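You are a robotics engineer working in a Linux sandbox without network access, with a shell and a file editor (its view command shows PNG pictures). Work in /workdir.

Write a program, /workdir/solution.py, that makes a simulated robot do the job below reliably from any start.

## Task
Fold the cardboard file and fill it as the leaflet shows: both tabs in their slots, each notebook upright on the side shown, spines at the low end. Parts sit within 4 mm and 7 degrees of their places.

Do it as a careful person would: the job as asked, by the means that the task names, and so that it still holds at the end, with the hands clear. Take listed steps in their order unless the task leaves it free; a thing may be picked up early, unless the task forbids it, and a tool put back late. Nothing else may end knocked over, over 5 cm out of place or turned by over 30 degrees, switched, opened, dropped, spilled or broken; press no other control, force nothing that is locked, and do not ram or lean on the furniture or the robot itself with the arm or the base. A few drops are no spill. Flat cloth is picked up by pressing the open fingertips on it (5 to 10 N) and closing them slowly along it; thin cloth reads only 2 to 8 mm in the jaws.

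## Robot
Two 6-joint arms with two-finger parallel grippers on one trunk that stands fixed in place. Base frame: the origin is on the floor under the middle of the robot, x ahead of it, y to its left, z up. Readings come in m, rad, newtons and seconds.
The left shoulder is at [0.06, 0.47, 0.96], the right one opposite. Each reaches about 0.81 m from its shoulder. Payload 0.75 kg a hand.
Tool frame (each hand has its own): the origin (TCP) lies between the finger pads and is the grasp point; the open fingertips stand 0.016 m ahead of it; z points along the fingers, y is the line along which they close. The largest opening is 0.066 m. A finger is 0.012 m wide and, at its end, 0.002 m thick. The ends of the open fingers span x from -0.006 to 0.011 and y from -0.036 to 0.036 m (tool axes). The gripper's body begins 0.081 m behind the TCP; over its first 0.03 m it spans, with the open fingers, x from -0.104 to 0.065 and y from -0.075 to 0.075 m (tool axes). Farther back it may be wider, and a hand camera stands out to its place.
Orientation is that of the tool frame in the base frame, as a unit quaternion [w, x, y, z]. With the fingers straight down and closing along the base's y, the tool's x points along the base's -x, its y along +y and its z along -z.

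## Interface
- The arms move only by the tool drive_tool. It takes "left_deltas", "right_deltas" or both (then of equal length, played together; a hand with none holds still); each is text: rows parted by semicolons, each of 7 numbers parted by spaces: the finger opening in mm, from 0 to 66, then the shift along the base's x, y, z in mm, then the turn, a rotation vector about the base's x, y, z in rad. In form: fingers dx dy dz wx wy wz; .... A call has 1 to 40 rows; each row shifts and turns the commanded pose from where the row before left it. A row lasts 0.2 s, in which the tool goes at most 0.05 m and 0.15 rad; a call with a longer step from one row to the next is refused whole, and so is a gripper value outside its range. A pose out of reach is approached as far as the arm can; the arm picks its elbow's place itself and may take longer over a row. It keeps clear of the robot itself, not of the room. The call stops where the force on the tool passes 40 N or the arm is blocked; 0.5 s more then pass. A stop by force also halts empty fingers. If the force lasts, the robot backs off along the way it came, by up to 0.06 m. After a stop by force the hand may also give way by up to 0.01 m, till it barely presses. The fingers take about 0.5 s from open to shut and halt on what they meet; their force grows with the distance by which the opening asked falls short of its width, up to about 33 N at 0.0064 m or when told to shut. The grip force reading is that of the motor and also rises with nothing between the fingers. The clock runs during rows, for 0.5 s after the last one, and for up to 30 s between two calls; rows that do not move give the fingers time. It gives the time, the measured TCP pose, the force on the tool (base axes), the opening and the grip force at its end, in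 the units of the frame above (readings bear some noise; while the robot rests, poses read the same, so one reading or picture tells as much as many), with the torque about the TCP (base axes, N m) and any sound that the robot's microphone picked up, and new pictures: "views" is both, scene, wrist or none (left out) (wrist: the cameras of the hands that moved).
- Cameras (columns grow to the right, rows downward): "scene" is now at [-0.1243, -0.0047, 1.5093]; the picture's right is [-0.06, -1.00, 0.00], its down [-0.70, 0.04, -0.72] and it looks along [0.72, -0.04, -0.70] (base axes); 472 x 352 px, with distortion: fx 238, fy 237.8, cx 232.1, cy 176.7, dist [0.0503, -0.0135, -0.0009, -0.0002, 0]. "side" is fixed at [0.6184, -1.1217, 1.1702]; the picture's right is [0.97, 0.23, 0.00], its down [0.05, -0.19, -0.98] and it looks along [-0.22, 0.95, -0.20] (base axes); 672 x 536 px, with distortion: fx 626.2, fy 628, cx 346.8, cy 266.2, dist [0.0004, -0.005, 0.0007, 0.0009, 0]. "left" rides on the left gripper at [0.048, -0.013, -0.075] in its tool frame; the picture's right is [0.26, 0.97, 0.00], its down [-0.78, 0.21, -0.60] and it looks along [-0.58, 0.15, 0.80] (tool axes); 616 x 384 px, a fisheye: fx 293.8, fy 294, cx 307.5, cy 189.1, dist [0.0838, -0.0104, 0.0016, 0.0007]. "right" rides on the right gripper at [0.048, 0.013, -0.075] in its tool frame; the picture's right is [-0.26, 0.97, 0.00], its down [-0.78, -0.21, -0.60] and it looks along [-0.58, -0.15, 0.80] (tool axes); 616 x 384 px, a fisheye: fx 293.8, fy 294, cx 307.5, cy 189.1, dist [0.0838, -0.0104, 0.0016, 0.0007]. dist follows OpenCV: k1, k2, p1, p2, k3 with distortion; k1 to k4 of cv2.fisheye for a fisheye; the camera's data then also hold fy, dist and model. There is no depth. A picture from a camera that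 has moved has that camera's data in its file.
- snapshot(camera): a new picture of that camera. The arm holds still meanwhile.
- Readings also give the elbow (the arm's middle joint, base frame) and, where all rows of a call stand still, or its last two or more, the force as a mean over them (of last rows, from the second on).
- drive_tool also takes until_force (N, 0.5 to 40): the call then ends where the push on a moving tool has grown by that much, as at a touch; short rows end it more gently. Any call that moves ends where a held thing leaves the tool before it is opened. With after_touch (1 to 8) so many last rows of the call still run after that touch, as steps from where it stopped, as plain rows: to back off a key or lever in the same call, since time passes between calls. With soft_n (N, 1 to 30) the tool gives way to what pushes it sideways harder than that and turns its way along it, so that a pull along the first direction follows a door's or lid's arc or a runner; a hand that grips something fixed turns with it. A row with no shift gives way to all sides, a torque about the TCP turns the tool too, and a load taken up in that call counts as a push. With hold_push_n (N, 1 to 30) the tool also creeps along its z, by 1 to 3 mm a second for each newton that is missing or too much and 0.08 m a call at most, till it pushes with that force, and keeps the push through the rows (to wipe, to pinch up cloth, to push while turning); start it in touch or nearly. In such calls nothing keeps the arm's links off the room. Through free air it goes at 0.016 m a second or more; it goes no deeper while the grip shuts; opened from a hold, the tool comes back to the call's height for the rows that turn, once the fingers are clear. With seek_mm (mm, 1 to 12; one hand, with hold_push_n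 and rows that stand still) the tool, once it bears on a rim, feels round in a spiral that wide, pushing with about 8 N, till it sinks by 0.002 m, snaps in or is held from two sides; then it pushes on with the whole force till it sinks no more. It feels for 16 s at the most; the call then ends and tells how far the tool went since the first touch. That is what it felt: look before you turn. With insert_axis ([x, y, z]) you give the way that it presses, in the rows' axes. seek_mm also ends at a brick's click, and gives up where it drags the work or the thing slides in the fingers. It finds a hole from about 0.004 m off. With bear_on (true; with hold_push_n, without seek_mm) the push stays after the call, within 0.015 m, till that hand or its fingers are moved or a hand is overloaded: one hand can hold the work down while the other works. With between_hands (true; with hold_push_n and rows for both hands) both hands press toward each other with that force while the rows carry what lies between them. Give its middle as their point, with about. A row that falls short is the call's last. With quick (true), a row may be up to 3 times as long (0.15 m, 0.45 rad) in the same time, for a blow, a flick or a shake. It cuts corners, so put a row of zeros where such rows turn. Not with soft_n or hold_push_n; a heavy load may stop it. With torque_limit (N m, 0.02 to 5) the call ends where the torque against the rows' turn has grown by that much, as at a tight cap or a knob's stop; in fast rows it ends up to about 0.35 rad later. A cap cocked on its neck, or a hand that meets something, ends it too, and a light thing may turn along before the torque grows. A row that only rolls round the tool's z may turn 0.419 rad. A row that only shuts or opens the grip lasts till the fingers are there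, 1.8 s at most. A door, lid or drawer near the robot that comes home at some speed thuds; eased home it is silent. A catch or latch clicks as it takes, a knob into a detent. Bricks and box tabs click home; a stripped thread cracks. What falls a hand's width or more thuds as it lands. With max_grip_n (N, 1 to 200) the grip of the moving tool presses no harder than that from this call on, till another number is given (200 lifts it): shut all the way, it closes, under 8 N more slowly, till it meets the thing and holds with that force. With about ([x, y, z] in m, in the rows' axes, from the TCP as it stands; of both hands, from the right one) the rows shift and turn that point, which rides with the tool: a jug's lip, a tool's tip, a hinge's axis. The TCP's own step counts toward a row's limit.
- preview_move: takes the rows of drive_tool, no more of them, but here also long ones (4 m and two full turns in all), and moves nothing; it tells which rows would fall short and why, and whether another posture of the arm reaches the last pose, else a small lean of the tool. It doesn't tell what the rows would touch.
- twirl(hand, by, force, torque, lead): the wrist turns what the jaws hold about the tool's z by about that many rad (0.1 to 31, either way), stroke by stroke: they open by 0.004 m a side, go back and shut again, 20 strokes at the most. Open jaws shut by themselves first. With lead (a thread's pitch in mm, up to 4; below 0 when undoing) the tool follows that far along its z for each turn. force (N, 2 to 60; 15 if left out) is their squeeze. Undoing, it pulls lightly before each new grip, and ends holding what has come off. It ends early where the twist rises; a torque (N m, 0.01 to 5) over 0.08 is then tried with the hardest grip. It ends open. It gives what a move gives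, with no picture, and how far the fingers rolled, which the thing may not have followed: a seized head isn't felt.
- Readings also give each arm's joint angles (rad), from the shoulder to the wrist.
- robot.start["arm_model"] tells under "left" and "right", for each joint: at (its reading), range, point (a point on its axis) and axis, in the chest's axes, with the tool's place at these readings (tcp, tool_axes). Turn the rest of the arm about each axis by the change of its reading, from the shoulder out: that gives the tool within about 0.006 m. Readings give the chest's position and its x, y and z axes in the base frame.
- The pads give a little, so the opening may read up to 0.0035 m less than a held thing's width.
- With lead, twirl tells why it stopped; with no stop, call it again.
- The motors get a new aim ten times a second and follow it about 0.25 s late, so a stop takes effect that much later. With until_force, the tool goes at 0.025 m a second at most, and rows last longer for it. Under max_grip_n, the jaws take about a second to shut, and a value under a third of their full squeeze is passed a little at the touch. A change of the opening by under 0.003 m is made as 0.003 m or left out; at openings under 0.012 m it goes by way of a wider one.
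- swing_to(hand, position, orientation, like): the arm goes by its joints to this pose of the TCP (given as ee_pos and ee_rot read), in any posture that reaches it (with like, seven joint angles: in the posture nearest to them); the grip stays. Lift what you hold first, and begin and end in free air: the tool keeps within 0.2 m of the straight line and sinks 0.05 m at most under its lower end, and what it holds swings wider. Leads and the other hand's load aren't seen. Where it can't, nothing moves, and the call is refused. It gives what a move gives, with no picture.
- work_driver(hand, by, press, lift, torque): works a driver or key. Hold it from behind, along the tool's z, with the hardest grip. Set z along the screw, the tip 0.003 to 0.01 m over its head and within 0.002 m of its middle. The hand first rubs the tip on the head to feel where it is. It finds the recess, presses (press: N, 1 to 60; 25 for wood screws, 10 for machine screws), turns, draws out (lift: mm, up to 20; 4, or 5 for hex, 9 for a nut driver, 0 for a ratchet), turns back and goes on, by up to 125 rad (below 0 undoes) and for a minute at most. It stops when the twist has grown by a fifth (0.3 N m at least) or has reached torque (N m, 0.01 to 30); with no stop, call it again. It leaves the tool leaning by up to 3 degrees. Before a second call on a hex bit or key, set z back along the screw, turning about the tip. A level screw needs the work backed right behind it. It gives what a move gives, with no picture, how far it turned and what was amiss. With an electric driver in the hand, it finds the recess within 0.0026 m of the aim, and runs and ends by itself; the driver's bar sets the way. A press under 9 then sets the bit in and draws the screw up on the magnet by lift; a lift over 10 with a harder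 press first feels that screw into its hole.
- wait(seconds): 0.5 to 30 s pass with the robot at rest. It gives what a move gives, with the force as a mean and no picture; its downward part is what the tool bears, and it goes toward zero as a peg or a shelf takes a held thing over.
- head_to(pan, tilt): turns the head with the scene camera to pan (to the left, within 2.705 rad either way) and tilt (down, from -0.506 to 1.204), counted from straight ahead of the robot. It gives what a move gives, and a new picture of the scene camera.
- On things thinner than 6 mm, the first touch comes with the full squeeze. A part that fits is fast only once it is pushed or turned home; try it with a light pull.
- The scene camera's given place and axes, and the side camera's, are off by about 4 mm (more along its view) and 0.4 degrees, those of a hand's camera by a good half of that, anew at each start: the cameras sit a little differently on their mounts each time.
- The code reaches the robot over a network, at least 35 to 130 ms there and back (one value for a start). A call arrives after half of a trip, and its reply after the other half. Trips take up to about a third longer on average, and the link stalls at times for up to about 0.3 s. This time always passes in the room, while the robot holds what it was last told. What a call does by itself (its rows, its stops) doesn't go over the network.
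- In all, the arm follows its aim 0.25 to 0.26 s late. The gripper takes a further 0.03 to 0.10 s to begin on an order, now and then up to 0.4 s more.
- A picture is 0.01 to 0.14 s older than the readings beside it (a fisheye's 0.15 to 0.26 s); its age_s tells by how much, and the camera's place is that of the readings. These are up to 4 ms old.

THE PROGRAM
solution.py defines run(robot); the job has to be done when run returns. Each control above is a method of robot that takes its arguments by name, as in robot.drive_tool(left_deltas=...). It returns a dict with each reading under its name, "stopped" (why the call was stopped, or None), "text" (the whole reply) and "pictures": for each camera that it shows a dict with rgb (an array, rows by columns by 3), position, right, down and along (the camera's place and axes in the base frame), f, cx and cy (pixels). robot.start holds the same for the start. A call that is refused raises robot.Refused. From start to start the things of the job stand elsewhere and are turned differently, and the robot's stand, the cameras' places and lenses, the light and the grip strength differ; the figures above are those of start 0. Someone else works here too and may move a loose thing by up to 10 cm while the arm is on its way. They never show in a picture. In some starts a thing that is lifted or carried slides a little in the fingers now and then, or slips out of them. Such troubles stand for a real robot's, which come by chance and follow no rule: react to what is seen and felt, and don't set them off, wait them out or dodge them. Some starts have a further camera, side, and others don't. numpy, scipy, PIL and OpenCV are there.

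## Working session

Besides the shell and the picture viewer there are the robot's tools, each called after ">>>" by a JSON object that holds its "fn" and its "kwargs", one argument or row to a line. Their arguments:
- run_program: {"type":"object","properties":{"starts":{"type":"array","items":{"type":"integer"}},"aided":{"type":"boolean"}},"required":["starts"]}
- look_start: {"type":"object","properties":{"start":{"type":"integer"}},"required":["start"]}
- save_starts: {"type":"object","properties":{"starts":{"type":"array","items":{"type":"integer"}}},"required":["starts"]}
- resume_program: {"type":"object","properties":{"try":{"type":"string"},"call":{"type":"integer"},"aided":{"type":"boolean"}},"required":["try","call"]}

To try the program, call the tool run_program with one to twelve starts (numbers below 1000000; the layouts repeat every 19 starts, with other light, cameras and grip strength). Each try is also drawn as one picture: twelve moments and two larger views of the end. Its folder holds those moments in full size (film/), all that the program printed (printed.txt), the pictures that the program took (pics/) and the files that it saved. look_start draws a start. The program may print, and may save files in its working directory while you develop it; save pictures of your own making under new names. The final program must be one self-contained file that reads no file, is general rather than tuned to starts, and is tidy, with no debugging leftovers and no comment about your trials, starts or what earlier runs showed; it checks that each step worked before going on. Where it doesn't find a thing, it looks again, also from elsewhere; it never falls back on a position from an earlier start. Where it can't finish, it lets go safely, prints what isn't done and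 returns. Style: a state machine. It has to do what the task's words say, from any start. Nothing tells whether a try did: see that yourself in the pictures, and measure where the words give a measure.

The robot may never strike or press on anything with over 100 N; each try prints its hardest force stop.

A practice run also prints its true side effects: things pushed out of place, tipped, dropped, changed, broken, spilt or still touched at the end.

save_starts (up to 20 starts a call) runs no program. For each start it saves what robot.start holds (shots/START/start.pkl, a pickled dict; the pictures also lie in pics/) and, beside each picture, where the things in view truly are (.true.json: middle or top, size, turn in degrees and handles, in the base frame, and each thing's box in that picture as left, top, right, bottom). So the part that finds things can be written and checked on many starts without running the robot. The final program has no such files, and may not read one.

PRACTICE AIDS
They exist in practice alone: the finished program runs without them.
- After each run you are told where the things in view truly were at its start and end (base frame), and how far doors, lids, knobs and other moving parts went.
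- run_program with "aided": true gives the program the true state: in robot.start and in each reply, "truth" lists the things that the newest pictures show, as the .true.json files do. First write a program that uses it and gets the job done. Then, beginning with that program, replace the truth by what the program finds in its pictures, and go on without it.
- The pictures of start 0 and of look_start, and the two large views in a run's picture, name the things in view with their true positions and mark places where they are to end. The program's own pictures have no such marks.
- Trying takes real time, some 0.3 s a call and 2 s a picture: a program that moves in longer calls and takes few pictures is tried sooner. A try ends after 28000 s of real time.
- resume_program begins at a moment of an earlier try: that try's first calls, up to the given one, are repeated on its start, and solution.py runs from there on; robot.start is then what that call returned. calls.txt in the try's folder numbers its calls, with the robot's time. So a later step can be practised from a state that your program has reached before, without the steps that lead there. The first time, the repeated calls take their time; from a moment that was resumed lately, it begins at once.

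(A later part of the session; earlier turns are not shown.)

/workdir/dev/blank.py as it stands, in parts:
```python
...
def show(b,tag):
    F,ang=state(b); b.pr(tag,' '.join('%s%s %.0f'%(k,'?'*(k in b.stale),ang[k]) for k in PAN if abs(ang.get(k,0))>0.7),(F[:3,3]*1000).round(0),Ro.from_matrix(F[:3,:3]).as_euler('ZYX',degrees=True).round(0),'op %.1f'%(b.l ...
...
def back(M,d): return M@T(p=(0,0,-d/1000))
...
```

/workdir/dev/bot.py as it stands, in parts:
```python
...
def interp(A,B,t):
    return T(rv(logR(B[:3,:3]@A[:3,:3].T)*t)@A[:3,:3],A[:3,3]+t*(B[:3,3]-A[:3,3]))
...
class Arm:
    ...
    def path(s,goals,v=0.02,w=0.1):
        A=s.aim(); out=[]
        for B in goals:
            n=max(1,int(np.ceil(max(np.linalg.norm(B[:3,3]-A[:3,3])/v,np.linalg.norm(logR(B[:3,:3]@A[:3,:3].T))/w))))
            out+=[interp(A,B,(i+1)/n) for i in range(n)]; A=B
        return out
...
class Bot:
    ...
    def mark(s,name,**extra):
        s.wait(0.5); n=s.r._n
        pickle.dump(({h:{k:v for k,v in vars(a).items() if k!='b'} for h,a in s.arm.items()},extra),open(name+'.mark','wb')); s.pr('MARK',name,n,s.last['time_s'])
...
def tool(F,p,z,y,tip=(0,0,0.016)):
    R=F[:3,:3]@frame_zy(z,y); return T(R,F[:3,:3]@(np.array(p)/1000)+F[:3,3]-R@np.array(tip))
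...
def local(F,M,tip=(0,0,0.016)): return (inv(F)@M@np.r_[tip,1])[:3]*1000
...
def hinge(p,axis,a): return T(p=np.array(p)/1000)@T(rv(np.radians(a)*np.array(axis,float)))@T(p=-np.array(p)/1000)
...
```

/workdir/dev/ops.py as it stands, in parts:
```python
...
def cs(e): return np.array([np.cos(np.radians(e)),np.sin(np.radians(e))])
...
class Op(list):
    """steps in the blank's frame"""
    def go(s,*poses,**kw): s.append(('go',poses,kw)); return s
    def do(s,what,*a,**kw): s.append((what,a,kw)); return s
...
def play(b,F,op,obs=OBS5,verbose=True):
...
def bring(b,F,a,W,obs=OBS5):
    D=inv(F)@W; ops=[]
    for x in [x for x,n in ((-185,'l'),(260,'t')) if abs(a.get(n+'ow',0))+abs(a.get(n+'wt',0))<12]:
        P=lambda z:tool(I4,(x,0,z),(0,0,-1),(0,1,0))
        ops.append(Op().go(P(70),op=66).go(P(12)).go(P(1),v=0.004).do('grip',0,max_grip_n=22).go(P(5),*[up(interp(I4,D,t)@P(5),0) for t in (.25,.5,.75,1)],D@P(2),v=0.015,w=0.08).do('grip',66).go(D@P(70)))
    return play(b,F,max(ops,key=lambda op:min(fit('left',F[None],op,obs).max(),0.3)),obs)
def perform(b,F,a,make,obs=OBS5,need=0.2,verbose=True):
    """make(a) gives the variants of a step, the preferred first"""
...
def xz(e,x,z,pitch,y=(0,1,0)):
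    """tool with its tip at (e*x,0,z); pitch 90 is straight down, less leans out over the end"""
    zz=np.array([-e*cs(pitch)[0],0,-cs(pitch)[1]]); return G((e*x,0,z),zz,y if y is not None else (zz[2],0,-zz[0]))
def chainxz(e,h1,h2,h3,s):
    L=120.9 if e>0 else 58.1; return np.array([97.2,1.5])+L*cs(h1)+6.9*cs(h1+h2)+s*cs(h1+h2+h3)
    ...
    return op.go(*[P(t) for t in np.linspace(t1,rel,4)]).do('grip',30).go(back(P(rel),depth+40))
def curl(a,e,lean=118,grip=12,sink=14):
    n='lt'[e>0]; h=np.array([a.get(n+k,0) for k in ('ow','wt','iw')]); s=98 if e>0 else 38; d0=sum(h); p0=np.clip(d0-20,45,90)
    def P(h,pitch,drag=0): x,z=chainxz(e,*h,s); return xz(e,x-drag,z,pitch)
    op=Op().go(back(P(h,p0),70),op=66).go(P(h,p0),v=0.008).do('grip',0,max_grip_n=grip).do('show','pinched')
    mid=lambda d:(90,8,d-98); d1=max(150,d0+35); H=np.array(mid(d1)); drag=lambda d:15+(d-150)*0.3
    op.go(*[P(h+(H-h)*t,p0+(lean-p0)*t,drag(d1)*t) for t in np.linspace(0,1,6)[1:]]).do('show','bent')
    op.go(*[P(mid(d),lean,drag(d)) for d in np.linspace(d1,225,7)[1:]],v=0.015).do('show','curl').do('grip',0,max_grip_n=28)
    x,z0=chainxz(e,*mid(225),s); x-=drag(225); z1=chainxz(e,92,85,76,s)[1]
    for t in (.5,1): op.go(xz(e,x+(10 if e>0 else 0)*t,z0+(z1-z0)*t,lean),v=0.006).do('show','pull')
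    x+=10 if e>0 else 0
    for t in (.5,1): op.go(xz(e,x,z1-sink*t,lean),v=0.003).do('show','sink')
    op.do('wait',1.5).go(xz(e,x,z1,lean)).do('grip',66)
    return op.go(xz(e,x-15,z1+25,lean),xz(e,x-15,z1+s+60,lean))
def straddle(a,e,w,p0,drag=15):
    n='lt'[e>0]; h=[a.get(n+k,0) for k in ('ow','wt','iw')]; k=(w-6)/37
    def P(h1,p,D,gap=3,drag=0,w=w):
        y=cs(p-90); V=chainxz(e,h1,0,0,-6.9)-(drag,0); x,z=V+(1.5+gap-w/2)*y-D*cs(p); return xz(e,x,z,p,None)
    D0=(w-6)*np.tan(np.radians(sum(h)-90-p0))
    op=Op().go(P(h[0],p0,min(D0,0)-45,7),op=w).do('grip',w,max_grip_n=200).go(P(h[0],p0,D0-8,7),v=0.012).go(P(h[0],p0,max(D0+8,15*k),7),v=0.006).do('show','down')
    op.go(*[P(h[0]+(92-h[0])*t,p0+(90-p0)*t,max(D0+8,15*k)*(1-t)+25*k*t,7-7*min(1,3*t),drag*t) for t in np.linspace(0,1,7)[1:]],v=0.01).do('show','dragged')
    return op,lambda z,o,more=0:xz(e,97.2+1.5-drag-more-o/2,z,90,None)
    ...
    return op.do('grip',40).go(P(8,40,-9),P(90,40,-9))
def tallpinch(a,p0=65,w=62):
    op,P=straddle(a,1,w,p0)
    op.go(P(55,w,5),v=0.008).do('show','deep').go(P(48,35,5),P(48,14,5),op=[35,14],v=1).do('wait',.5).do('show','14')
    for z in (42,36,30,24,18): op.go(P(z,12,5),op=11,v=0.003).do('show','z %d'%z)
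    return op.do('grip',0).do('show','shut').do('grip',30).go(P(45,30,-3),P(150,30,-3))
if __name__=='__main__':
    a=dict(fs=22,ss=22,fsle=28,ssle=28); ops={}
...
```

>>> {"fn": "resume_program", "kwargs": {
  "try": "053_start5",
  "call": 260,
  "aided": true
}}

```text
start 5: the program ran to its end; ended at 465 s after 61 calls; force stops 0; side effects: none; picture: runs/062_start5/film.png
truly, at the start (base frame, m): cardboard file middle [0.419, 0.108, 0.741], turned -96.0 degrees; orange notebook middle [0.377, -0.295, 0.842], turned -5.0 degrees; green notebook middle [0.371, -0.367, 0.855], turned -5.0 degrees; cardboard file first side middle [0.337, 0.104, 0.741], turned to -0.0 degrees (shut 90.0, open 0.0); cardboard file first side tall ear middle [0.319, 0.01, 0.741], turned to 0.0 degrees (shut 90.0, open 0.0); cardboard file tall outer wall middle [0.403, -0.049, 0.741], turned to 0.0 degrees (shut 90.0, open 0.0); notebook rack middle [0.374, -0.331, 0.775], turned -95.0 degrees; cardboard file second side middle [0.499, 0.088, 0.741], turned to -0.0 degrees (shut 90.0, open 0.0); cardboard file first side low ear middle [0.372, 0.22, 0.741], turned to 0.0 degrees (shut 90.0, open 0.0); cardboard file second side tall ear middle [0.498, -0.008, 0.741], turned to 0.0 degrees (shut 90.0, open 0.0); cardboard file tall wall top middle [0.397, -0.113, 0.741], turned to -0.0 degrees (shut 90.0, open 0.0); cardboard file low outer wall middle [0.432, 0.234, 0.741], turned to 0.0 degrees (shut 90.0, open 0.0); cardboard file tall inner wall middle [0.391, -0.175, 0.741], turned to -0.0 degrees (shut 90.0, open 0.0); cardboard file second side low ear middle [0.488, 0.209, 0.741], turned to 0.0 degrees (shut 90.0, open 0.0); cardboard file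 low wall top middle [0.435, 0.266, 0.741], turned to -0.0 degrees (shut 90.0, open 0.0); cardboard file low inner wall middle [0.438, 0.297, 0.741], turned to -0.0 degrees (shut 90.0, open 0.0)
truly, at the end (base frame, m): cardboard file middle [0.433, 0.293, 0.741], turned -105.0 degrees; orange notebook middle [0.377, -0.295, 0.842], turned -5.0 degrees; green notebook middle [0.371, -0.367, 0.855], turned -5.0 degrees; cardboard file tall inner wall middle [0.382, 0.107, 0.885], turned to 45.6 degrees (shut 90.0, open 0.0); cardboard file tall wall top middle [0.382, 0.109, 0.823], turned to 4.1 degrees (shut 90.0, open 0.0); cardboard file first side tall ear middle [0.349, 0.215, 0.794], turned to 75.3 degrees (shut 90.0, open 0.0); cardboard file tall outer wall middle [0.395, 0.155, 0.781], turned to 41.0 degrees (shut 90.0, open 0.0); cardboard file second side tall ear middle [0.465, 0.184, 0.794], turned to 78.7 degrees (shut 90.0, open 0.0); cardboard file first side middle [0.367, 0.299, 0.779], turned to 48.2 degrees (shut 90.0, open 0.0); cardboard file second side middle [0.492, 0.265, 0.779], turned to 48.7 degrees (shut 90.0, open 0.0); notebook rack middle [0.374, -0.331, 0.775], turned -95.0 degrees; cardboard file low wall top middle [0.458, 0.388, 0.8], turned to 88.3 degrees (shut 90.0, open 0.0); cardboard file first side low ear middle [0.419, 0.395, 0.77], turned to 85.2 degrees (shut 90.0, open 0.0); cardboard file low inner wall middle [0.457, 0.382, 0.772], turned to 91.0 degrees (shut 90.0, open 0.0); cardboard file low outer wall middle [0.459, 0.389, 0.771], turned to 85.3 degrees (shut 90.0, open 0.0); cardboard file second side low ear middle [0.495, 0.374, 0.77], turned to 85.2 degrees (shut 90.0, open 0.0)
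truly, parts that move: cardboard file first side turns from 90 (shut) to 0 (open) degrees: -0 at the start, -0 to 48.4 on the way, 48.2 at the end; cardboard file first side tall ear turns from 90 (shut) to 0 (open) degrees: 0 at the start, 0 to 75.4 on the way, 75.3 at the end; cardboard file tall outer wall turns from 90 (shut) to 0 (open) degrees: 0 at the start, 0 to 41.2 on the way, 41 at the end; cardboard file second side turns from 90 (shut) to 0 (open) degrees: -0 at the start, -0 to 49.1 on the way, 48.7 at the end; cardboard file first side low ear turns from 90 (shut) to 0 (open) degrees: 0 at the start, 0 to 88.5 on the way, 85.2 at the end; cardboard file second side tall ear turns from 90 (shut) to 0 (open) degrees: 0 at the start, 0 to 78.7 on the way, 78.7 at the end; cardboard file tall wall top turns from 90 (shut) to 0 (open) degrees: -0 at the start, -1.1 to 15.4 on the way, 4.1 at the end; cardboard file low outer wall turns from 90 (shut) to 0 (open) degrees: 0 at the start, 0 to 89.3 on the way, 85.3 at the end
```

```bash
cd /workdir; dev/o | sed "s/'//g; s/fs [0-9].* tow?* [0-9]* low/low/"; grep wait $(ls -d runs/*|tail -1)/calls.txt | tail -3
```

```text
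/workdir/runs/062_start5
begin low 51 lwt 83 [435. 309. 740.] [-106.    0.    0.] op 66.0 [ 0.3  0.2 -4. ]
variant 0
margin 0.68 0 0
  down low 54 lwt 120 liw 4 [434. 309. 740.] [-106.    0.    0.] op 42.2 [2.6 0.2 2.7]
      tip [-116.     0.8   42.9] err [-0.   0.4  0.9  0.2  0.1  0.3]
  dragged low 74 lwt 134 liw 5 [424. 281. 740.] [-106.    0.    0.] op 42.2 [ 4.3 -1.6  0.4]
      tip [-91.    2.   33.3] err [-0.5  0.7 -1.6  0.1  0.1  0.1]
  deep low 73 lwt 148 liw 6 [423. 280. 740.] [-106.   -0.    0.] op 42.2 [ 0.2 -0.8  2.2]
      tip [-88.6   1.5   5.7] err [-1.4  0.2 -0.4  0.4  0.2  0.1]
  w 33 low 78 lwt 150 liw 8 [424. 285. 740.] [-107.    0.   -0.] op 33.3 [-3.1  0.5  3.4]
      tip [-87.9   1.3   4.7] err [-1.5  0.2 -1.   0.3  0.2 -0.5]
  TEXT [stopped in row 1 (left hand): the held thing left the tool; the commanded pose is now the measured one]
  w 26 low 83 lwt 100 liw 66 [426. 290. 741.] [-107.    0.   -0.] op 24.5 [-2.4  1.1 -2.7]
      tip [-87.4   1.1   4.5] err [-0.6  0.8 -0.2  0.1  0.2 -0.1]
  w 22 low 82 lwt 94 liw 75 [426. 288. 741.] [-107.    1.   -0.] op 21.4 [-1.9  0.4 -2.5]
      tip [-89.2   1.7   4.5] err [ 0.  -1.1  0.9 -0.   0.2 -0.2]
  TEXT [stopped in row 1 (left hand): the held thing left the tool; the commanded pose is now the measured one]
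  w 19 low 83 lwt 86 liw 86 [427. 290. 741.] [-106.    0.   -0.] op 18.7 [ 3.3 -1.4  1.2]
      tip [-90.1   1.4   4.8] err [-0.6 -0.1 -0.3  0.1 -0.   0.1]
  TEXT [stopped in row 1 (left hand): the held thing left the tool; the commanded pose is now the measured one]
  w 16 low 81 lwt 81 liw 95 [426. 289. 741.] [-107.    0.   -0.] op 16.3 [-3.6  1.3 -1.7]
      tip [-93.1   1.1   4.4] err [-1.   0.9 -0.4  0.2  0.1  0.1]
  w 13 low 85 lwt 77 liw 102 [427. 290. 741.] [-106.    1.   -0.] op 11.6 [-4.4  0.6 -0.3]
      tip [-93.3   1.2   4.8] err [-0.2  0.4  0.7  0.1  0.2  0. ]
  TEXT [heard: click, stopped in row 1 (left hand): the held thing left the tool; the commanded pose is now the measured one]
  w 10 low 87 lwt 86 liw 94 [428. 290. 740.] [-106.   -0.   -0.] op 10.2 [ 3.1 -0.2  3.2]
      tip [-93.8   1.8   6.4] err [ 0.6 -0.1  0.2 -0.  -0.2  0.1]
  shut low 89 lwt 86 liw 95 [428. 290. 740.] [-106.   -0.    0.] op 8.2 [ 4.3 -0.4 11.4]
      tip [-93.8   1.5   5.7] err [ 0.1 -0.  -0.3 -0.  -0.2  0.2]
done low 85 lwt 88 liw 91 [427. 287. 740.] [-106.    0.   -0.] op 40.1 [-2.   0.5 -3.7]
MARK low 48 441.2
TALL
variant 0
margin 0.35 0 1
done fs 48 fste 75 fsle 85 ss 49 sste 79 ssle 85 tow 41 twt 4 tiw 46 low 85 lwt 88 liw 91 [432. 293. 740.] [-105.   -0.   -0.] op 29.9 [ 2.5 -5.6 -2.1]
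MARK creased 62 465.1
307 441.2 s wait
316 459.1 s wait
321 465.1 s wait
```

```bash
cd /workdir; python3 - <<'E'
s=open('dev/ops.py').read()
s=s.replace("""    return play(b,F,max(ops,key""","""    if a.get('low',0)>75 and a.get('liw',0)>80:
        x=-97.2-40*cs(a['low'])[0]+3.4; P=lambda z:tool(I4,(x,0,z),(0,0,-1),(1,0,0))
        ops.append(Op().go(P(110),op=40).go(P(30),v=0.012).do('grip',0,max_grip_n=200).go(*[interp(I4,D,t)@P(30) for t in (.25,.5,.75,1)],v=0.015,w=0.08).do('grip',40).go(D@P(110)))
    return play(b,F,max(ops,key""")
s=s.replace("def curl(a,e,lean=118,grip=12,sink=14):","def curl(a,e,lean=118,grip=12,sink=14,p0=None):").replace("d0=sum(h); p0=np.clip(d0-20,45,90)","d0=sum(h); p0=np.clip(d0-20,45,90) if p0 is None else p0")
open('dev/ops.py','w').write(s)
E
cat > solution.py <<'E'
import sys; sys.path.insert(0,'/workdir/dev')
from ops import *
def run(robot):
    b=Bot(robot,OFF5); L,R=b.L,b.R
    F,a=show(b,'begin')
    F,a=perform(b,F,a,lambda a:[curl(a,1,p0=p) for p in (80,95)],need=0.1); b.mark('curled')
    if a['tiw']+a['twt']<75: return
    F,a=perform(b,F,a,lambda a:[tallpinch(a,p) for p in (60,70,80)],need=0.1); b.mark('tall')
E
```

```text
(no output)
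```

>>> {"fn": "resume_program", "kwargs": {
  "try": "062_start5",
  "call": 321,
  "aided": true
}}

```text
start 5: the program ran to its end; ended at 528 s after 58 calls; force stops 0; side effects: none; picture: runs/063_start5/film.png
truly, at the start (base frame, m): cardboard file middle [0.419, 0.108, 0.741], turned -96.0 degrees; orange notebook middle [0.377, -0.295, 0.842], turned -5.0 degrees; green notebook middle [0.371, -0.367, 0.855], turned -5.0 degrees; cardboard file first side middle [0.337, 0.104, 0.741], turned to -0.0 degrees (shut 90.0, open 0.0); cardboard file first side tall ear middle [0.319, 0.01, 0.741], turned to 0.0 degrees (shut 90.0, open 0.0); cardboard file tall outer wall middle [0.403, -0.049, 0.741], turned to 0.0 degrees (shut 90.0, open 0.0); notebook rack middle [0.374, -0.331, 0.775], turned -95.0 degrees; cardboard file second side middle [0.499, 0.088, 0.741], turned to -0.0 degrees (shut 90.0, open 0.0); cardboard file first side low ear middle [0.372, 0.22, 0.741], turned to 0.0 degrees (shut 90.0, open 0.0); cardboard file second side tall ear middle [0.498, -0.008, 0.741], turned to 0.0 degrees (shut 90.0, open 0.0); cardboard file tall wall top middle [0.397, -0.113, 0.741], turned to -0.0 degrees (shut 90.0, open 0.0); cardboard file low outer wall middle [0.432, 0.234, 0.741], turned to 0.0 degrees (shut 90.0, open 0.0); cardboard file tall inner wall middle [0.391, -0.175, 0.741], turned to -0.0 degrees (shut 90.0, open 0.0); cardboard file second side low ear middle [0.488, 0.209, 0.741], turned to 0.0 degrees (shut 90.0, open 0.0); cardboard file low wall top middle [0.435, 0.266, 0.741], turned to -0.0 degrees (shut 90.0, open 0.0); cardboard file low inner wall middle [0.438, 0.297, 0.741], turned to -0.0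 degrees (shut 90.0, open 0.0)
truly, at the end (base frame, m): cardboard file middle [0.511, 0.582, 0.741], turned -108.0 degrees; orange notebook middle [0.377, -0.295, 0.842], turned -5.0 degrees; green notebook middle [0.371, -0.367, 0.855], turned -5.0 degrees; cardboard file tall inner wall middle [0.448, 0.384, 0.819], turned to 91.9 degrees (shut 90.0, open 0.0); cardboard file tall wall top middle [0.444, 0.372, 0.761], turned to 4.3 degrees (shut 90.0, open 0.0); cardboard file tall outer wall middle [0.463, 0.432, 0.751], turned to 9.1 degrees (shut 90.0, open 0.0); cardboard file second side tall ear middle [0.546, 0.469, 0.789], turned to 78.8 degrees (shut 90.0, open 0.0); cardboard file first side tall ear middle [0.415, 0.51, 0.787], turned to 75.5 degrees (shut 90.0, open 0.0); cardboard file second side middle [0.574, 0.55, 0.773], turned to 39.6 degrees (shut 90.0, open 0.0); cardboard file first side middle [0.439, 0.592, 0.772], turned to 37.3 degrees (shut 90.0, open 0.0); notebook rack middle [0.374, -0.331, 0.775], turned -95.0 degrees; cardboard file low wall top middle [0.542, 0.681, 0.799], turned to 88.4 degrees (shut 90.0, open 0.0); cardboard file low inner wall middle [0.54, 0.673, 0.772], turned to 90.9 degrees (shut 90.0, open 0.0); cardboard file second side low ear middle [0.582, 0.66, 0.769], turned to 79.6 degrees (shut 90.0, open 0.0); cardboard file first side low ear middle [0.497, 0.687, 0.768], turned to 79.7 degrees (shut 90.0, open 0.0); cardboard file low outer wall middle [0.542, 0.68, 0.77], turned to 79.4 degrees (shut 90.0, open 0.0)
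truly, parts that move: cardboard file first side turns from 90 (shut) to 0 (open) degrees: -0 at the start, -0 to 48.4 on the way, 37.3 at the end; cardboard file first side tall ear turns from 90 (shut) to 0 (open) degrees: 0 at the start, 0 to 79 on the way, 75.5 at the end; cardboard file tall outer wall turns from 90 (shut) to 0 (open) degrees: 0 at the start, 0 to 54.4 on the way, 9.1 at the end; cardboard file second side turns from 90 (shut) to 0 (open) degrees: -0 at the start, -0 to 49.1 on the way, 39.6 at the end; cardboard file first side low ear turns from 90 (shut) to 0 (open) degrees: 0 at the start, 0 to 88.5 on the way, 79.7 at the end; cardboard file second side tall ear turns from 90 (shut) to 0 (open) degrees: 0 at the start, 0 to 82.8 on the way, 78.8 at the end; cardboard file tall wall top turns from 90 (shut) to 0 (open) degrees: -0 at the start, -1.3 to 15.5 on the way, 4.3 at the end; cardboard file low outer wall turns from 90 (shut) to 0 (open) degrees: 0 at the start, 0 to 89.3 on the way, 79.4 at the end
```

```bash
cd /workdir; dev/o | sed "s/'//g; s/low?* [0-9]* lwt?* [0-9]* liw?* [0-9]*//; s/.sle?* [0-9]* //g"; grep wait $(ls -d runs/*|tail -1)/calls.txt | tail -3
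```

```text
/workdir/runs/063_start5
begin fs 48 fste 75 ss 49 sste 79 tow 41 twt 4 tiw 46  [431. 294. 740.] [-105.    0.   -0.] op 29.9 [ 3.1 -5.6 -2.3]
variant 0
margin 0.45 0 0
  pinched fs 48 fste 75 ss 49 sste 79 tow 40 twt 4 tiw 46  [431. 294. 740.] [-105.    0.   -0.] op 52.0 [ 1.4 -3.7 -0.6]
      tip [192.7   0.2 178.5] err [ 0.1  0.3 -4.2  0.1  0.1  0.3]
  bent fs 48 fste 75 ss 49 sste 79 tow 54 twt 8 tiw 67  [461. 406. 740.] [-105.   -0.   -0.] op 52.0 [ 2.  -1.3  2.3]
      tip [114.1  -0.  178. ] err [-1.5 -1.9  0.1 -0.1  0.2 -0.4]
  curl fs 48 fste 75 ss 49 sste 79 twt 10 tiw 131  [474. 453. 740.] [-105.    0.    1.] op 52.0 [2.5 0.9 4.3]
      tip [154.1   1.2  59.9] err [ 0.8 -0.1  0.5  0.1 -0.3  0.2]
  pull fs 48 fste 75 ss 49 sste 79 twt 8 tiw 144  [471. 440. 740.] [-105.   -0.    0.] op 51.3 [2.2 1.  5.4]
      tip [145.    1.2  45.2] err [ 0.7  0.6  1.4 -0.  -0.1  0.2]
  pull fs 48 fste 75 ss 49 sste 79 twt 8 tiw 154  [467. 429. 740.] [-105.    0.    1.] op 51.3 [4.  1.  4.5]
      tip [138.7   1.4  29.6] err [ 0.6 -0.2  1.2  0.   0.   0.4]
  sink fs 45 fste 76 ss 45 sste 79 twt 10 tiw 155  [467. 428. 740.] [-105.   -0.    0.] op 51.3 [-1.6  4.  12. ]
      tip [137.6   1.6  25.4] err [ 0.9 -0.   4.1  0.  -0.2  0.3]
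  sink fs 38 fste 78 ss 40 sste 82 twt 14 tiw 155  [467. 427. 740.] [-105.    0.   -0.] op 51.3 [-3.3  5.9 15.3]
      tip [136.1   1.6  20.3] err [ 1.6  0.4  5.5  0.  -0.4  0.3]
done fs 37 fste 76 ss 40 sste 79 tow 8 twt 3 tiw 92  [464. 426. 740.] [-105.    0.   -0.] op 66.0 [-0.2  0.1 -4.3]
MARK curled 28 496.5
variant 0
margin 0.59 0 0
  down fs 37 fste 76 ss 40 sste 79 tiw 152  [467. 432. 740.] [-106.    0.    0.] op 60.9 [-5.9 -6.1 23.9]
      tip [199.6   1.8  21.1] err [-0.7 -7.5 11.7 -0.6 -0.2 -0.8]
  dragged fs 37 fste 76 ss 40 sste 79 tow 19 twt 7 tiw 126  [503. 556. 740.] [-107.   -0.   -0.] op 61.9 [-4.5  0.5  1.6]
      tip [184.4   1.9  84.3] err [ 0.4 -0.3 -0.  -0.1 -0.2 -0. ]
  deep fs 37 fste 76 ss 40 sste 79 tow 10 twt 8 tiw 142  [503. 557. 740.] [-107.   -0.   -0.] op 61.9 [ 1.7 -1.6  3.8]
      tip [184.    2.2  55.5] err [ 0.6  0.3  0.8 -0.3  0.1  0.2]
  14 fs 37 fste 76 ss 40 sste 79 twt 6 tiw 117  [503. 557. 740.] [-107.    0.   -0.] op 13.9 [ 0.3 -0.4  2.9]
      tip [208.5   2.1  48.2] err [-0.5  0.1  0.2 -0.4 -0.1  0.4]
  z 42 fs 37 fste 76 ss 40 sste 79 twt 6 tiw 118  [503. 557. 740.] [-107.    0.   -0.] op 10.9 [0.5 0.2 2.1]
      tip [210.1   0.9  42.1] err [-1.7 -0.2  0.1 -0.2  0.3  0.4]
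  z 36 fs 37 fste 76 ss 40 sste 79 twt 6 tiw 122  [504. 557. 740.] [-107.    0.   -0.] op 10.9 [ 0.  -0.1  3. ]
      tip [210.8   1.5  36.1] err [-1.1 -0.6  0.1 -0.2  0.3  0.4]
  z 30 fs 37 fste 76 ss 40 sste 79 twt 6 tiw 128  [504. 558. 740.] [-107.    0.   -0.] op 10.9 [ 0.4 -0.3  3.2]
      tip [211.3   1.9  30.1] err [-0.7 -0.8  0.1 -0.2  0.2  0.3]
  z 24 fs 37 fste 76 ss 40 sste 79 twt 6 tiw 135  [504. 558. 740.] [-107.    0.   -0.] op 10.9 [1.9 0.3 4. ]
      tip [211.4   2.3  24.5] err [-0.4 -0.9  0.4 -0.2  0.2  0.4]
  z 18 fs 37 fste 76 ss 40 sste 79 twt 6 tiw 145  [504. 558. 740.] [-107.    0.   -0.] op 11.2 [ 1.6 -1.   4.1]
      tip [210.9   2.1  18.5] err [-0.5 -0.4  0.5 -0.1  0.3  0.4]
  shut fs 37 fste 76 ss 40 sste 79 twt 6 tiw 136  [504. 559. 740.] [-107.    0.   -0.] op 0.0 [ 2.3 -1.7  4.1]
      tip [212.2   3.   17.7] err [ 0.6 -0.8 -0.3 -0.2 -0.1  0.4]
done fs 37 fste 76 ss 40 sste 79 tow 9 twt 4 tiw 92  [511. 582. 740.] [-108.   -0.    0.] op 29.9 [-1.   0.9 -3.8]
MARK tall 59 527.5
348 496.5 s wait
362 516.4 s wait
379 527.5 s wait
```

```bash
cd /workdir; python3 - <<'E'
s=open('dev/ops.py').read()
j=s.index("def straddle")
new='''def tallcurl(a,p0=70,turn=78,lean=118,sink=16):
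    e=1; h=np.array([a.get('t'+k,0) for k in ('ow','wt','iw')]); s=98; d0=sum(h); d1=d0+turn
    def P(h,pitch,drag=0): x,z=chainxz(e,*h,s); return xz(e,x-drag,z,pitch)
    op=Op().go(back(P(h,p0),70),op=66).go(P(h,p0),v=0.008).do('grip',0,max_grip_n=28).do('show','pinched')
    H=np.array([h[0]+0.38*turn,10,d1-h[0]-0.38*turn-10])
    for ts in ((.25,.5),(.75,1)): op.go(*[P(h+(H-h)*t,p0+turn*t,8*t) for t in ts]).do('show','bent')
    op.do('grip',0,max_grip_n=12); x=chainxz(e,*H,s)[0]-8; H2=np.array([92,10,123]); x2,z2=chainxz(e,*H2,s); z0=chainxz(e,*H,s)[1]; x2-=20; z1=chainxz(e,92,70,100,s)[1]
    op.go(xz(e,x-25,z0-25,p0+turn),v=0.015).do('show','level').go(xz(e,x2,z2,lean),v=0.015).do('show','curl').do('grip',0,max_grip_n=28); x2+=15
    for t in (.5,1): op.go(xz(e,x2-15+15*t,z2+(z1-z2)*t,lean),v=0.006).do('show','pull')
    for t in (.5,1): op.go(xz(e,x2,z1-sink*t,lean),v=0.003).do('show','sink')
    op.do('wait',1.5).go(xz(e,x2,z1,lean)).do('grip',66)
    return op.go(xz(e,x2-25,z1+25,lean),xz(e,x2-40,z1+90,lean),xz(e,x2-40,z1+170,lean))
'''
open('dev/ops.py','w').write(s[:j]+new+s[j:])
E
cat > solution.py <<'E'
import sys; sys.path.insert(0,'/workdir/dev')
from ops import *
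def run(robot):
    b=Bot(robot,OFF5); L,R=b.L,b.R
    F,a=show(b,'begin')
    F,a=perform(b,F,a,lambda a:[tallcurl(a,p) for p in (70,62,80)],need=0.1); b.mark('curled')
    if a['tiw']+a['twt']+a['tow']<130: return
    F,a=perform(b,F,a,lambda a:[tallpinch(a,p) for p in (60,70,80)],need=0.1); b.mark('tall')
E
```

```text
(no output)
```

>>> {"fn": "resume_program", "kwargs": {
  "try": "062_start5",
  "call": 321,
  "aided": true
}}

```text
start 5: the program ran to its end; ended at 533 s after 63 calls; force stops 1, the hardest at 40 N; side effects: mf tall end is still touched; mf tall inner is still touched; picture: runs/064_start5/film.png
truly, at the start (base frame, m): cardboard file middle [0.419, 0.108, 0.741], turned -96.0 degrees; orange notebook middle [0.377, -0.295, 0.842], turned -5.0 degrees; green notebook middle [0.371, -0.367, 0.855], turned -5.0 degrees; cardboard file first side middle [0.337, 0.104, 0.741], turned to -0.0 degrees (shut 90.0, open 0.0); cardboard file first side tall ear middle [0.319, 0.01, 0.741], turned to 0.0 degrees (shut 90.0, open 0.0); cardboard file tall outer wall middle [0.403, -0.049, 0.741], turned to 0.0 degrees (shut 90.0, open 0.0); notebook rack middle [0.374, -0.331, 0.775], turned -95.0 degrees; cardboard file second side middle [0.499, 0.088, 0.741], turned to -0.0 degrees (shut 90.0, open 0.0); cardboard file first side low ear middle [0.372, 0.22, 0.741], turned to 0.0 degrees (shut 90.0, open 0.0); cardboard file second side tall ear middle [0.498, -0.008, 0.741], turned to 0.0 degrees (shut 90.0, open 0.0); cardboard file tall wall top middle [0.397, -0.113, 0.741], turned to -0.0 degrees (shut 90.0, open 0.0); cardboard file low outer wall middle [0.432, 0.234, 0.741], turned to 0.0 degrees (shut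 90.0, open 0.0); cardboard file tall inner wall middle [0.391, -0.175, 0.741], turned to -0.0 degrees (shut 90.0, open 0.0); cardboard file second side low ear middle [0.488, 0.209, 0.741], turned to 0.0 degrees (shut 90.0, open 0.0); cardboard file low wall top middle [0.435, 0.266, 0.741], turned to -0.0 degrees (shut 90.0, open 0.0); cardboard file low inner wall middle [0.438, 0.297, 0.741], turned to -0.0 degrees (shut 90.0, open 0.0)
truly, at the end (base frame, m): cardboard file middle [0.44, 0.324, 0.782], turned -105.0 degrees; orange notebook middle [0.377, -0.295, 0.842], turned -5.0 degrees; green notebook middle [0.371, -0.367, 0.855], turned -5.0 degrees; cardboard file tall inner wall middle [0.422, 0.255, 0.896], turned to 138.7 degrees (shut 90.0, open 0.0); cardboard file tall outer wall middle [0.416, 0.235, 0.883], turned to 61.2 degrees (shut 90.0, open 0.0); cardboard file tall wall top middle [0.415, 0.232, 0.947], turned to 21.7 degrees (shut 90.0, open 0.0); cardboard file first side tall ear middle [0.364, 0.276, 0.87], turned to 75.6 degrees (shut 90.0, open 0.0); cardboard file second side tall ear middle [0.481, 0.245, 0.87], turned to 79.0 degrees (shut 90.0, open 0.0); cardboard file first side middle [0.379, 0.346, 0.821], turned to 48.1 degrees (shut 90.0, open 0.0); cardboard file second side middle [0.504, 0.312, 0.821], turned to 48.4 degrees (shut 90.0, open 0.0); cardboard file low inner wall middle [0.465, 0.418, 0.771], turned to 90.9 degrees (shut 90.0, open 0.0); cardboard file low wall top middle [0.47, 0.434, 0.794], turned to 88.4 degrees (shut 90.0, open 0.0); cardboard file first side low ear middle [0.427, 0.429, 0.769], turned to 85.2 degrees (shut 90.0, open 0.0); cardboard file second side low ear middle [0.504, 0.409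, 0.769], turned to 85.2 degrees (shut 90.0, open 0.0); cardboard file low outer wall middle [0.467, 0.423, 0.767], turned to 85.3 degrees (shut 90.0, open 0.0); notebook rack middle [0.374, -0.331, 0.775], turned -95.0 degrees
truly, parts that move: cardboard file first side turns from 90 (shut) to 0 (open) degrees: -0 at the start, -0 to 48.2 on the way, 48.1 at the end; cardboard file first side tall ear turns from 90 (shut) to 0 (open) degrees: 0 at the start, 0 to 116.8 on the way, 75.6 at the end; cardboard file tall outer wall turns from 90 (shut) to 0 (open) degrees: 0 at the start, 0 to 107.6 on the way, 61.2 at the end; cardboard file second side turns from 90 (shut) to 0 (open) degrees: -0 at the start, -0 to 48.7 on the way, 48.4 at the end; cardboard file first side low ear turns from 90 (shut) to 0 (open) degrees: 0 at the start, 0 to 85.2 on the way, 85.2 at the end; cardboard file second side tall ear turns from 90 (shut) to 0 (open) degrees: 0 at the start, 0 to 117.9 on the way, 79 at the end; cardboard file tall wall top turns from 90 (shut) to 0 (open) degrees: -0 at the start, -0 to 36.4 on the way, 21.7 at the end; cardboard file low outer wall turns from 90 (shut) to 0 (open) degrees: 0 at the start, 0 to 85.3 on the way, 85.3 at the end
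```

```bash
cd /workdir; dev/o | sed "s/'//g; s/low?* [0-9]* lwt?* [0-9]* liw?* [0-9]*//; s/.sle?* [0-9]* //g"; grep wait $(ls -d runs/*|tail -1)/calls.txt | tail -3
```

```text
/workdir/runs/064_start5
begin fs 48 fste 75 ss 49 sste 79 tow 41 twt 4 tiw 46  [431. 294. 740.] [-105.    0.   -0.] op 29.9 [ 3.1 -5.6 -2.3]
variant 2
margin 0.45 0 0
  pinched fs 48 fste 75 ss 49 sste 79 tow 39 twt 4 tiw 47  [431. 297. 740.] [-105.   -0.   -0.] op 51.3 [ 4.2 -7.2  1. ]
      tip [195.    1.  178.8] err [ 0.5  0.6 -3.8 -0.   0.2  0.2]
  bent fs 48 fste 75 ss 49 sste 79 tow 56 twt 8 tiw 66  [434. 302. 740.] [-105.   -0.   -0.] op 51.3 [ 7.4 -3.2 -0.2]
      tip [111.3   0.6 181.6] err [ 0.5 -0.8 -0.8  0.2 -0.2 -0.4]
  bent fs 48 fste 75 ss 49 sste 79 tow 72 twt 12 tiw 85  [433. 304. 740.] [-105.    0.   -0.] op 51.3 [-6.9 -0.9  3.1]
      tip [ 46.1   0.  143.8] err [ 0.2 -1.1  2.5 -0.3 -0.3 -0.1]
  level fs 48 fste 83 ss 49 sste 83 tow 82 twt 13 tiw 92  [434. 305. 740.] [-105.    0.   -0.] op 51.7 [-6.4 -0.7  4.4]
      tip [ 21.3   0.4 117.9] err [ 0.   0.   1.4 -0.4 -0.1 -0.2]
  curl fs 48 fste 99 ss 49 sste 99 tow 96 twt 15 tiw 116  [433. 309. 740.] [-105.   -0.   -0.] op 51.7 [ 5.6 -1.4 -2.4]
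      tip [17.7  1.1 59.8] err [-0.9 -0.2  0.1 -0.3  0.4  0.1]
  pull fs 48 fste 104 ss 49 sste 104 tow 100 twt 15 tiw 126  [435. 311. 740.] [-104.   -0.   -0.] op 51.3 [1.7 0.1 5.3]
      tip [28.4  1.4 44.8] err [ 0.2 -1.3  1.2 -0.  -0.   0. ]
  pull fs 48 fste 115 ss 49 sste 116 tow 107 twt 18 tiw 132  [435. 311. 740.] [-105.    0.    0.] op 51.3 [1.9 0.2 7.9]
      tip [36.4  1.5 30.9] err [ 0.3 -1.7  3.4 -0.1 -0.2  0.1]
  sink fs 48 fste 117 ss 49 sste 118 tow 108 twt 18 tiw 132  [435. 311. 740.] [-105.    0.    0.] op 51.3 [-5.6  6.1 21.2]
      tip [37.1  1.6 29.2] err [ 0.4 -2.4  9.7 -0.4 -0.2  0.1]
  sink fs 48 fste 117 ss 48 sste 118 tow 108 twt 18 tiw 132  [440. 309. 740.] [-103.    0.    0.] op 51.7 [-9.7  4.1 25.6]
      tip [36.9  1.9 27.5] err [ 6.2 -4.3 16.  -1.  -1.3  1. ]
done fs 48 fste 76 ss 48 sste 79 tow 59 twt 8 tiw 81  [434. 314. 740.] [-104.    0.    0.] op 66.0 [-0.3 -0.3 -4. ]
MARK curled 33 499.5
variant 0
margin 0.64 0 0
  down fs 48 fste 76 ss 48 sste 79 tow 65 twt 11 tiw 115  [434. 314. 740.] [-104.    0.    0.] op 61.9 [ 1.3 -1.7  3.2]
      tip [127.8   0.7  97.6] err [ 0.7  0.4  0.6  0.2 -0.4  0. ]
  dragged fs 48 fste 81 ss 48 sste 81 tow 80 twt 12 tiw 125  [444. 351. 740.] [-104.    0.    0.] op 62.2 [ 6.5 -4.8 -1.9]
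      tip [87.5 -0.2 84.2] err [ 0.2 -1.7 -0.4  0.1 -0.2 -0. ]
  deep fs 48 fste 80 ss 48 sste 80 tow 79 twt 13 tiw 137  [445. 351. 740.] [-104.    0.    0.] op 62.2 [ 1.6 -1.3  2.3]
      tip [86.4 -0.7 55.7] err [ 0.2 -1.1  0.7 -0.2  0.   0.1]
  14 fs 48 fste 83 ss 48 sste 83 tow 82 twt 23 tiw 154  [442. 343. 740.] [-103.   -0.    0.] op 13.3 [-5.2  5.2  0.9]
      tip [102.8  -1.4  48.7] err [ 0.2 -1.5  1.1  0.1  0.2  0.1]
  z 42 fs 48 fste 84 ss 48 sste 84 tow 84 twt 23 tiw 154  [445. 338. 740.] [-103.    0.    0.] op 11.2 [2.  0.6 6.7]
      tip [101.1  -0.5  46.7] err [ 4.  -3.5  4.6 -0.6 -0.8  0.3]
  z 36 fs 48 fste 84 ss 48 sste 84 tow 84 twt 23 tiw 154  [445. 338. 741.] [-103.    1.    0.] op 11.6 [ 2.2 -1.9 18.8]
      tip [100.3  -0.3  45.2] err [ 4.2 -3.6  9.2 -0.9 -1.2  0.1]
  z 30 fs 48 fste 85 ss 48 sste 85 tow 85 twt 23 tiw 154  [445. 338. 743.] [-103.    2.    0.] op 12.2 [-2.3  0.5 28.3]
      tip [100.5   0.8  45. ] err [ 5.1 -5.1 15.  -1.1 -1.6  0.2]
  z 24 fs 48 fste 88 ss 48 sste 88 tow 89 twt 24 tiw 154  [445. 337. 750.] [-103.    6.   -0.] op 12.2 [-6.7  1.6 33.7]
      tip [98.4  1.8 45.2] err [ 6.  -6.5 20.7 -1.4 -2.   0.2]
  TEXT [stopped in row 3 (left hand): the force on the tool passed its limit at 40 N (the readings are from after the stop); the commanded pose is now the measured one]
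  z 18 fs 48 fste 86 ss 48 sste 86 tow 86 twt 36 tiw 142  [446. 333. 741.] [-104.    1.    0.] op 10.5 [-1.7  1.1  4.9]
      tip [98.7  1.8 42.1] err [0. 0. 0. 0. 0. 0.]
  shut fs 48 fste 89 ss 48 sste 89 tow 90 twt 29 tiw 150  [445. 333. 747.] [-103.    4.    0.] op 8.2 [-3.3  1.9  0.3]
      tip [96.5  1.6 42.4] err [-0.3 -0.4  0.3  0.   0.  -0.2]
done fs 48 fste 76 ss 48 sste 79 tow 61 twt 22 tiw 139  [440. 323. 781.] [-105.  -25.    0.] op 30.3 [-1.5  0.7 -4.9]
MARK tall 64 532.7
353 499.5 s wait
367 516.0 s wait
384 532.7 s wait
```

```bash
cd /workdir; python3 - <<'E'
s=open('dev/ops.py').read()
i=s.index("    op.do('grip',0,max_grip_n=12); x=chainxz(e,*H,s)"); j=s.index("def straddle")
new='''    op.do('grip',0,max_grip_n=12); mid=lambda d:(94,14,d-108)
    op.go(P(mid(195),p0+turn),v=0.015).go(P(mid(210),(p0+turn+lean)/2),P(mid(225),lean),v=0.015).do('show','curl').go(P(mid(238),lean),P(mid(250),lean),v=0.01).do('show','250').do('grip',0,max_grip_n=28)
    op.go(P((94,18,148),lean),v=0.005).do('show','260'); x2,z1=chainxz(e,94,65,105,s)
    for t in (0,.5,1): op.go(xz(e,x2,z1-sink*t,lean),v=0.003).do('show','sink')
    op.do('wait',1.5).go(xz(e,x2,z1,lean)).do('grip',66)
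    return op.go(xz(e,x2-30,z1+15,lean),xz(e,x2-70,z1+80,lean),xz(e,x2-70,z1+170,lean))
'''
s=s[:i]+new+s[j:]
i=s.index("def tallpinch"); j=s.index("if __name__")
new='''def tallpinch(a,p0=65,w=62,lean=4):
    op,P=straddle(a,1,w,p0); Q=lambda z:P(z,10,-4)@hinge((0,0,16),(1,0,0),0); Q=lambda z:xz(1,local(I4,P(z,10,-4))[0],z,90+lean,None)
    op.go(P(58,w,5),v=0.008).do('show','deep').go(P(53,35,3),P(53,16,0),op=[35,16],v=1).go(Q(53)).do('grip',0,max_grip_n=8).do('show','closed')
    for z in (42,36,30,26): op.go(Q(z),v=0.003).do('show','z %d'%z)
    return op.go(Q(42)).do('grip',0,max_grip_n=200).do('show','shut').do('grip',40).go(P(45,40,-14),P(150,40,-14))
'''
open('dev/ops.py','w').write(s[:i]+new+s[j:])
E
```

```text
(no output)
```

>>> {"fn": "resume_program", "kwargs": {
  "try": "062_start5",
  "call": 321,
  "aided": true
}}

```text
start 5: the program ran to its end; ended at 531 s after 64 calls; force stops 0; side effects: none; picture: runs/065_start5/film.png
truly, at the start (base frame, m): cardboard file middle [0.419, 0.108, 0.741], turned -96.0 degrees; orange notebook middle [0.377, -0.295, 0.842], turned -5.0 degrees; green notebook middle [0.371, -0.367, 0.855], turned -5.0 degrees; cardboard file first side middle [0.337, 0.104, 0.741], turned to -0.0 degrees (shut 90.0, open 0.0); cardboard file first side tall ear middle [0.319, 0.01, 0.741], turned to 0.0 degrees (shut 90.0, open 0.0); cardboard file tall outer wall middle [0.403, -0.049, 0.741], turned to 0.0 degrees (shut 90.0, open 0.0); notebook rack middle [0.374, -0.331, 0.775], turned -95.0 degrees; cardboard file second side middle [0.499, 0.088, 0.741], turned to -0.0 degrees (shut 90.0, open 0.0); cardboard file first side low ear middle [0.372, 0.22, 0.741], turned to 0.0 degrees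 (shut 90.0, open 0.0); cardboard file second side tall ear middle [0.498, -0.008, 0.741], turned to 0.0 degrees (shut 90.0, open 0.0); cardboard file tall wall top middle [0.397, -0.113, 0.741], turned to -0.0 degrees (shut 90.0, open 0.0); cardboard file low outer wall middle [0.432, 0.234, 0.741], turned to 0.0 degrees (shut 90.0, open 0.0); cardboard file tall inner wall middle [0.391, -0.175, 0.741], turned to -0.0 degrees (shut 90.0, open 0.0); cardboard file second side low ear middle [0.488, 0.209, 0.741], turned to 0.0 degrees (shut 90.0, open 0.0); cardboard file low wall top middle [0.435, 0.266, 0.741], turned to -0.0 degrees (shut 90.0, open 0.0); cardboard file low inner wall middle [0.438, 0.297, 0.741], turned to -0.0 degrees (shut 90.0, open 0.0)
truly, at the end (base frame, m): cardboard file middle [0.442, 0.332, 0.741], turned -104.0 degrees; orange notebook middle [0.377, -0.295, 0.842], turned -5.0 degrees; green notebook middle [0.371, -0.367, 0.855], turned -5.0 degrees; cardboard file tall wall top middle [0.415, 0.229, 0.863], turned to 80.7 degrees (shut 90.0, open 0.0); cardboard file tall inner wall middle [0.418, 0.238, 0.805], turned to 98.8 degrees (shut 90.0, open 0.0); cardboard file tall outer wall middle [0.416, 0.232, 0.802], turned to 83.8 degrees (shut 90.0, open 0.0); cardboard file first side tall ear middle [0.36, 0.255, 0.794], turned to 84.1 degrees (shut 90.0, open 0.0); cardboard file second side tall ear middle [0.476, 0.225, 0.794], turned to 84.1 degrees (shut 90.0, open 0.0); cardboard file first side middle [0.376, 0.337, 0.779], turned to 48.2 degrees (shut 90.0, open 0.0); cardboard file second side middle [0.502, 0.305, 0.779], turned to 48.4 degrees (shut 90.0, open 0.0); cardboard file low wall top middle [0.466,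 0.428, 0.8], turned to 88.4 degrees (shut 90.0, open 0.0); cardboard file low inner wall middle [0.465, 0.422, 0.772], turned to 90.9 degrees (shut 90.0, open 0.0); cardboard file first side low ear middle [0.427, 0.434, 0.77], turned to 85.2 degrees (shut 90.0, open 0.0); cardboard file second side low ear middle [0.504, 0.415, 0.77], turned to 85.2 degrees (shut 90.0, open 0.0); cardboard file low outer wall middle [0.467, 0.429, 0.771], turned to 85.3 degrees (shut 90.0, open 0.0); notebook rack middle [0.374, -0.331, 0.775], turned -95.0 degrees
truly, parts that move: cardboard file first side turns from 90 (shut) to 0 (open) degrees: -0 at the start, -0 to 48.2 on the way, 48.2 at the end; cardboard file first side tall ear turns from 90 (shut) to 0 (open) degrees: 0 at the start, 0 to 89.4 on the way, 84.1 at the end; cardboard file tall outer wall turns from 90 (shut) to 0 (open) degrees: 0 at the start, 0 to 90.2 on the way, 83.8 at the end; cardboard file second side turns from 90 (shut) to 0 (open) degrees: -0 at the start, -0 to 48.7 on the way, 48.4 at the end; cardboard file first side low ear turns from 90 (shut) to 0 (open) degrees: 0 at the start, 0 to 85.2 on the way, 85.2 at the end; cardboard file second side tall ear turns from 90 (shut) to 0 (open) degrees: 0 at the start, 0 to 89.4 on the way, 84.1 at the end; cardboard file tall wall top turns from 90 (shut) to 0 (open) degrees: -0 at the start, -0 to 86 on the way, 80.7 at the end; cardboard file low outer wall turns from 90 (shut) to 0 (open) degrees: 0 at the start, 0 to 85.3 on the way, 85.3 at the end
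```

```bash
cd /workdir; dev/o | sed "s/'//g; s/low?* [0-9]* lwt?* [0-9]* liw?* [0-9]*//; s/.sle?* [0-9]* //g"; grep wait $(ls -d runs/*|tail -1)/calls.txt | tail -3
```

```text
/workdir/runs/065_start5
begin fs 48 fste 75 ss 49 sste 79 tow 41 twt 4 tiw 46  [431. 294. 740.] [-105.    0.   -0.] op 29.9 [ 3.1 -5.6 -2.3]
variant 2
margin 0.45 0 0
  pinched fs 48 fste 75 ss 49 sste 79 tow 40 twt 4 tiw 46  [432. 294. 740.] [-105.   -0.   -0.] op 51.3 [-0.8  1.   0.5]
      tip [193.2   0.4 179.9] err [ 0.2  0.  -2.6 -0.1  0.2  0.2]
  bent fs 48 fste 75 ss 49 sste 79 tow 56 twt 7 tiw 65  [434. 300. 740.] [-105.   -0.    0.] op 51.3 [ 8.  -3.8  0.2]
      tip [109.9  -0.2 181.7] err [ 0.3 -0.9 -0.6  0.1 -0.1 -0. ]
  bent fs 48 fste 75 ss 49 sste 79 tow 72 twt 12 tiw 84  [433. 303. 740.] [-105.    0.   -0.] op 51.3 [-6.9 -0.4  2.4]
      tip [ 45.2   0.3 143.6] err [ 0.4 -1.1  2.4 -0.1 -0.2 -0.1]
  curl fs 48 fste 88 ss 49 sste 88 tow 89 twt 14 tiw 121  [434. 307. 740.] [-104.   -0.    0.] op 51.7 [ 8.3 -2.1 -2.2]
      tip [30.8  1.1 59.2] err [ 0.1 -0.3  0.1 -0.1  0.2  0.1]
  250 fs 48 fste 85 ss 49 sste 85 tow 84 twt 14 tiw 145  [434. 307. 740.] [-104.   -0.    0.] op 51.7 [-3.9  1.4  4.4]
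      tip [67.8  1.2 37.9] err [ 0.8 -1.3  1.8 -0.3  0.   0.5]
  260 fs 48 fste 79 ss 49 sste 79 tow 77 twt 14 tiw 153  [434. 308. 740.] [-104.    0.    0.] op 51.3 [-5.4  2.3  7.2]
      tip [85.2  1.2 35.3] err [ 1.3 -2.4  3.2 -0.5  0.1  0.6]
  sink fs 48 fste 79 ss 49 sste 79 tow 77 twt 16 tiw 154  [435. 308. 740.] [-105.    0.   -0.] op 51.3 [-7.6  2.3 10.9]
      tip [90.1  1.6 32.9] err [ 1.4 -4.3  5.7 -0.5 -0.   0.1]
  sink fs 48 fste 83 ss 49 sste 83 tow 83 twt 25 tiw 150  [437. 308. 740.] [-105.    0.   -0.] op 51.3 [-8.6  0.9 15.7]
      tip [94.2  1.7 28. ] err [ 2.3 -7.8  9.  -1.  -0.4  0.2]
  sink fs 48 fste 82 ss 49 sste 82 tow 81 twt 86 tiw 91  [438. 308. 740.] [-105.    0.   -0.] op 51.3 [-9.7  3.9 20.3]
      tip [93.   1.6 23. ] err [ 2.9 -6.7 11.7 -0.9 -0.5  0.2]
done fs 48 fste 76 ss 49 sste 79 tow 48 twt 48 tiw 92  [436. 314. 740.] [-105.   -0.   -0.] op 66.0 [-1.7 -0.3 -4.5]
MARK curled 34 500.9
variant 0
margin 0.59 0 0
  down fs 48 fste 76 ss 49 sste 79 tow 46 twt 52 tiw 102  [436. 314. 740.] [-105.   -0.   -0.] op 61.9 [ 2.1 -2.3  2.5]
      tip [132.8   1.   56.3] err [ 1.1 -0.4 -0.2  0.2 -0.1 -0. ]
  dragged fs 48 fste 76 ss 49 sste 79 tow 68 twt 50 tiw 97  [455. 374. 740.] [-105.   -0.   -0.] op 61.9 [ 6.7 -4.1 -2.1]
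      tip [111.2  -0.8  83.1] err [ 1.  -1.  -1.1 -0.2 -0.1  0.2]
  deep fs 48 fste 76 ss 49 sste 79 tow 67 twt 54 tiw 105  [455. 374. 740.] [-105.   -0.   -0.] op 61.9 [ 2.2 -1.3  2.1]
      tip [111.3  -1.7  57.9] err [ 0.1 -1.   0.1 -0.2  0.   0.1]
  closed fs 48 fste 89 ss 48 sste 89 tow 90 twt 54 tiw 125  [445. 327. 740.] [-105.    0.   -0.] op 9.2 [ 3.8 -1.3  0. ]
      tip [96.3 -2.4 54.6] err [ 2.6  0.2  1.9 -0.2 -0.5 -0.1]
  z 42 fs 48 fste 89 ss 48 sste 89 tow 90 twt 56 tiw 124  [444. 327. 740.] [-105.    0.   -0.] op 9.5 [ 1.6 -0.7 12.1]
      tip [97.  -0.9 48.5] err [ 3.5 -1.   6.3 -0.9 -0.9 -0.1]
  z 36 fs 48 fste 89 ss 48 sste 89 tow 90 twt 57 tiw 123  [444. 327. 740.] [-105.    0.   -0.] op 9.9 [ 1.9 -0.4 11.4]
      tip [97.1 -0.5 42.2] err [ 3.9 -1.2  6.  -0.8 -0.9 -0.1]
  z 30 fs 48 fste 88 ss 48 sste 88 tow 89 twt 76 tiw 105  [445. 327. 740.] [-105.    0.    0.] op 9.9 [-1.2  1.4 16.8]
      tip [97.5  0.  38.7] err [ 4.3 -1.6  8.7 -1.  -1.  -0.2]
  TEXT [heard: click]
  z 26 fs 48 fste 88 ss 48 sste 88 tow 89 twt 82 tiw 99  [444. 327. 740.] [-105.    0.   -0.] op 10.2 [-3.   1.8 25.6]
      tip [97.7  0.7 37.8] err [ 4.7 -2.  11.9 -1.1 -1.2 -0.3]
  shut fs 48 fste 88 ss 48 sste 88 tow 88 twt 82 tiw 99  [440. 330. 742.] [-105.   -1.   -1.] op 8.8 [ 2.5 -1.2  0.4]
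      tip [97.5  0.3 37.9] err [ 1.5  1.3 -0.7  0.2  0.1  0.3]
done fs 48 fste 84 ss 48 sste 84 tow 84 twt 81 tiw 99  [442. 332. 740.] [-104.    0.    0.] op 39.8 [-1.   0.1 -5. ]
MARK tall 65 530.5
349 495.5 s wait
354 500.9 s wait
385 530.5 s wait
```

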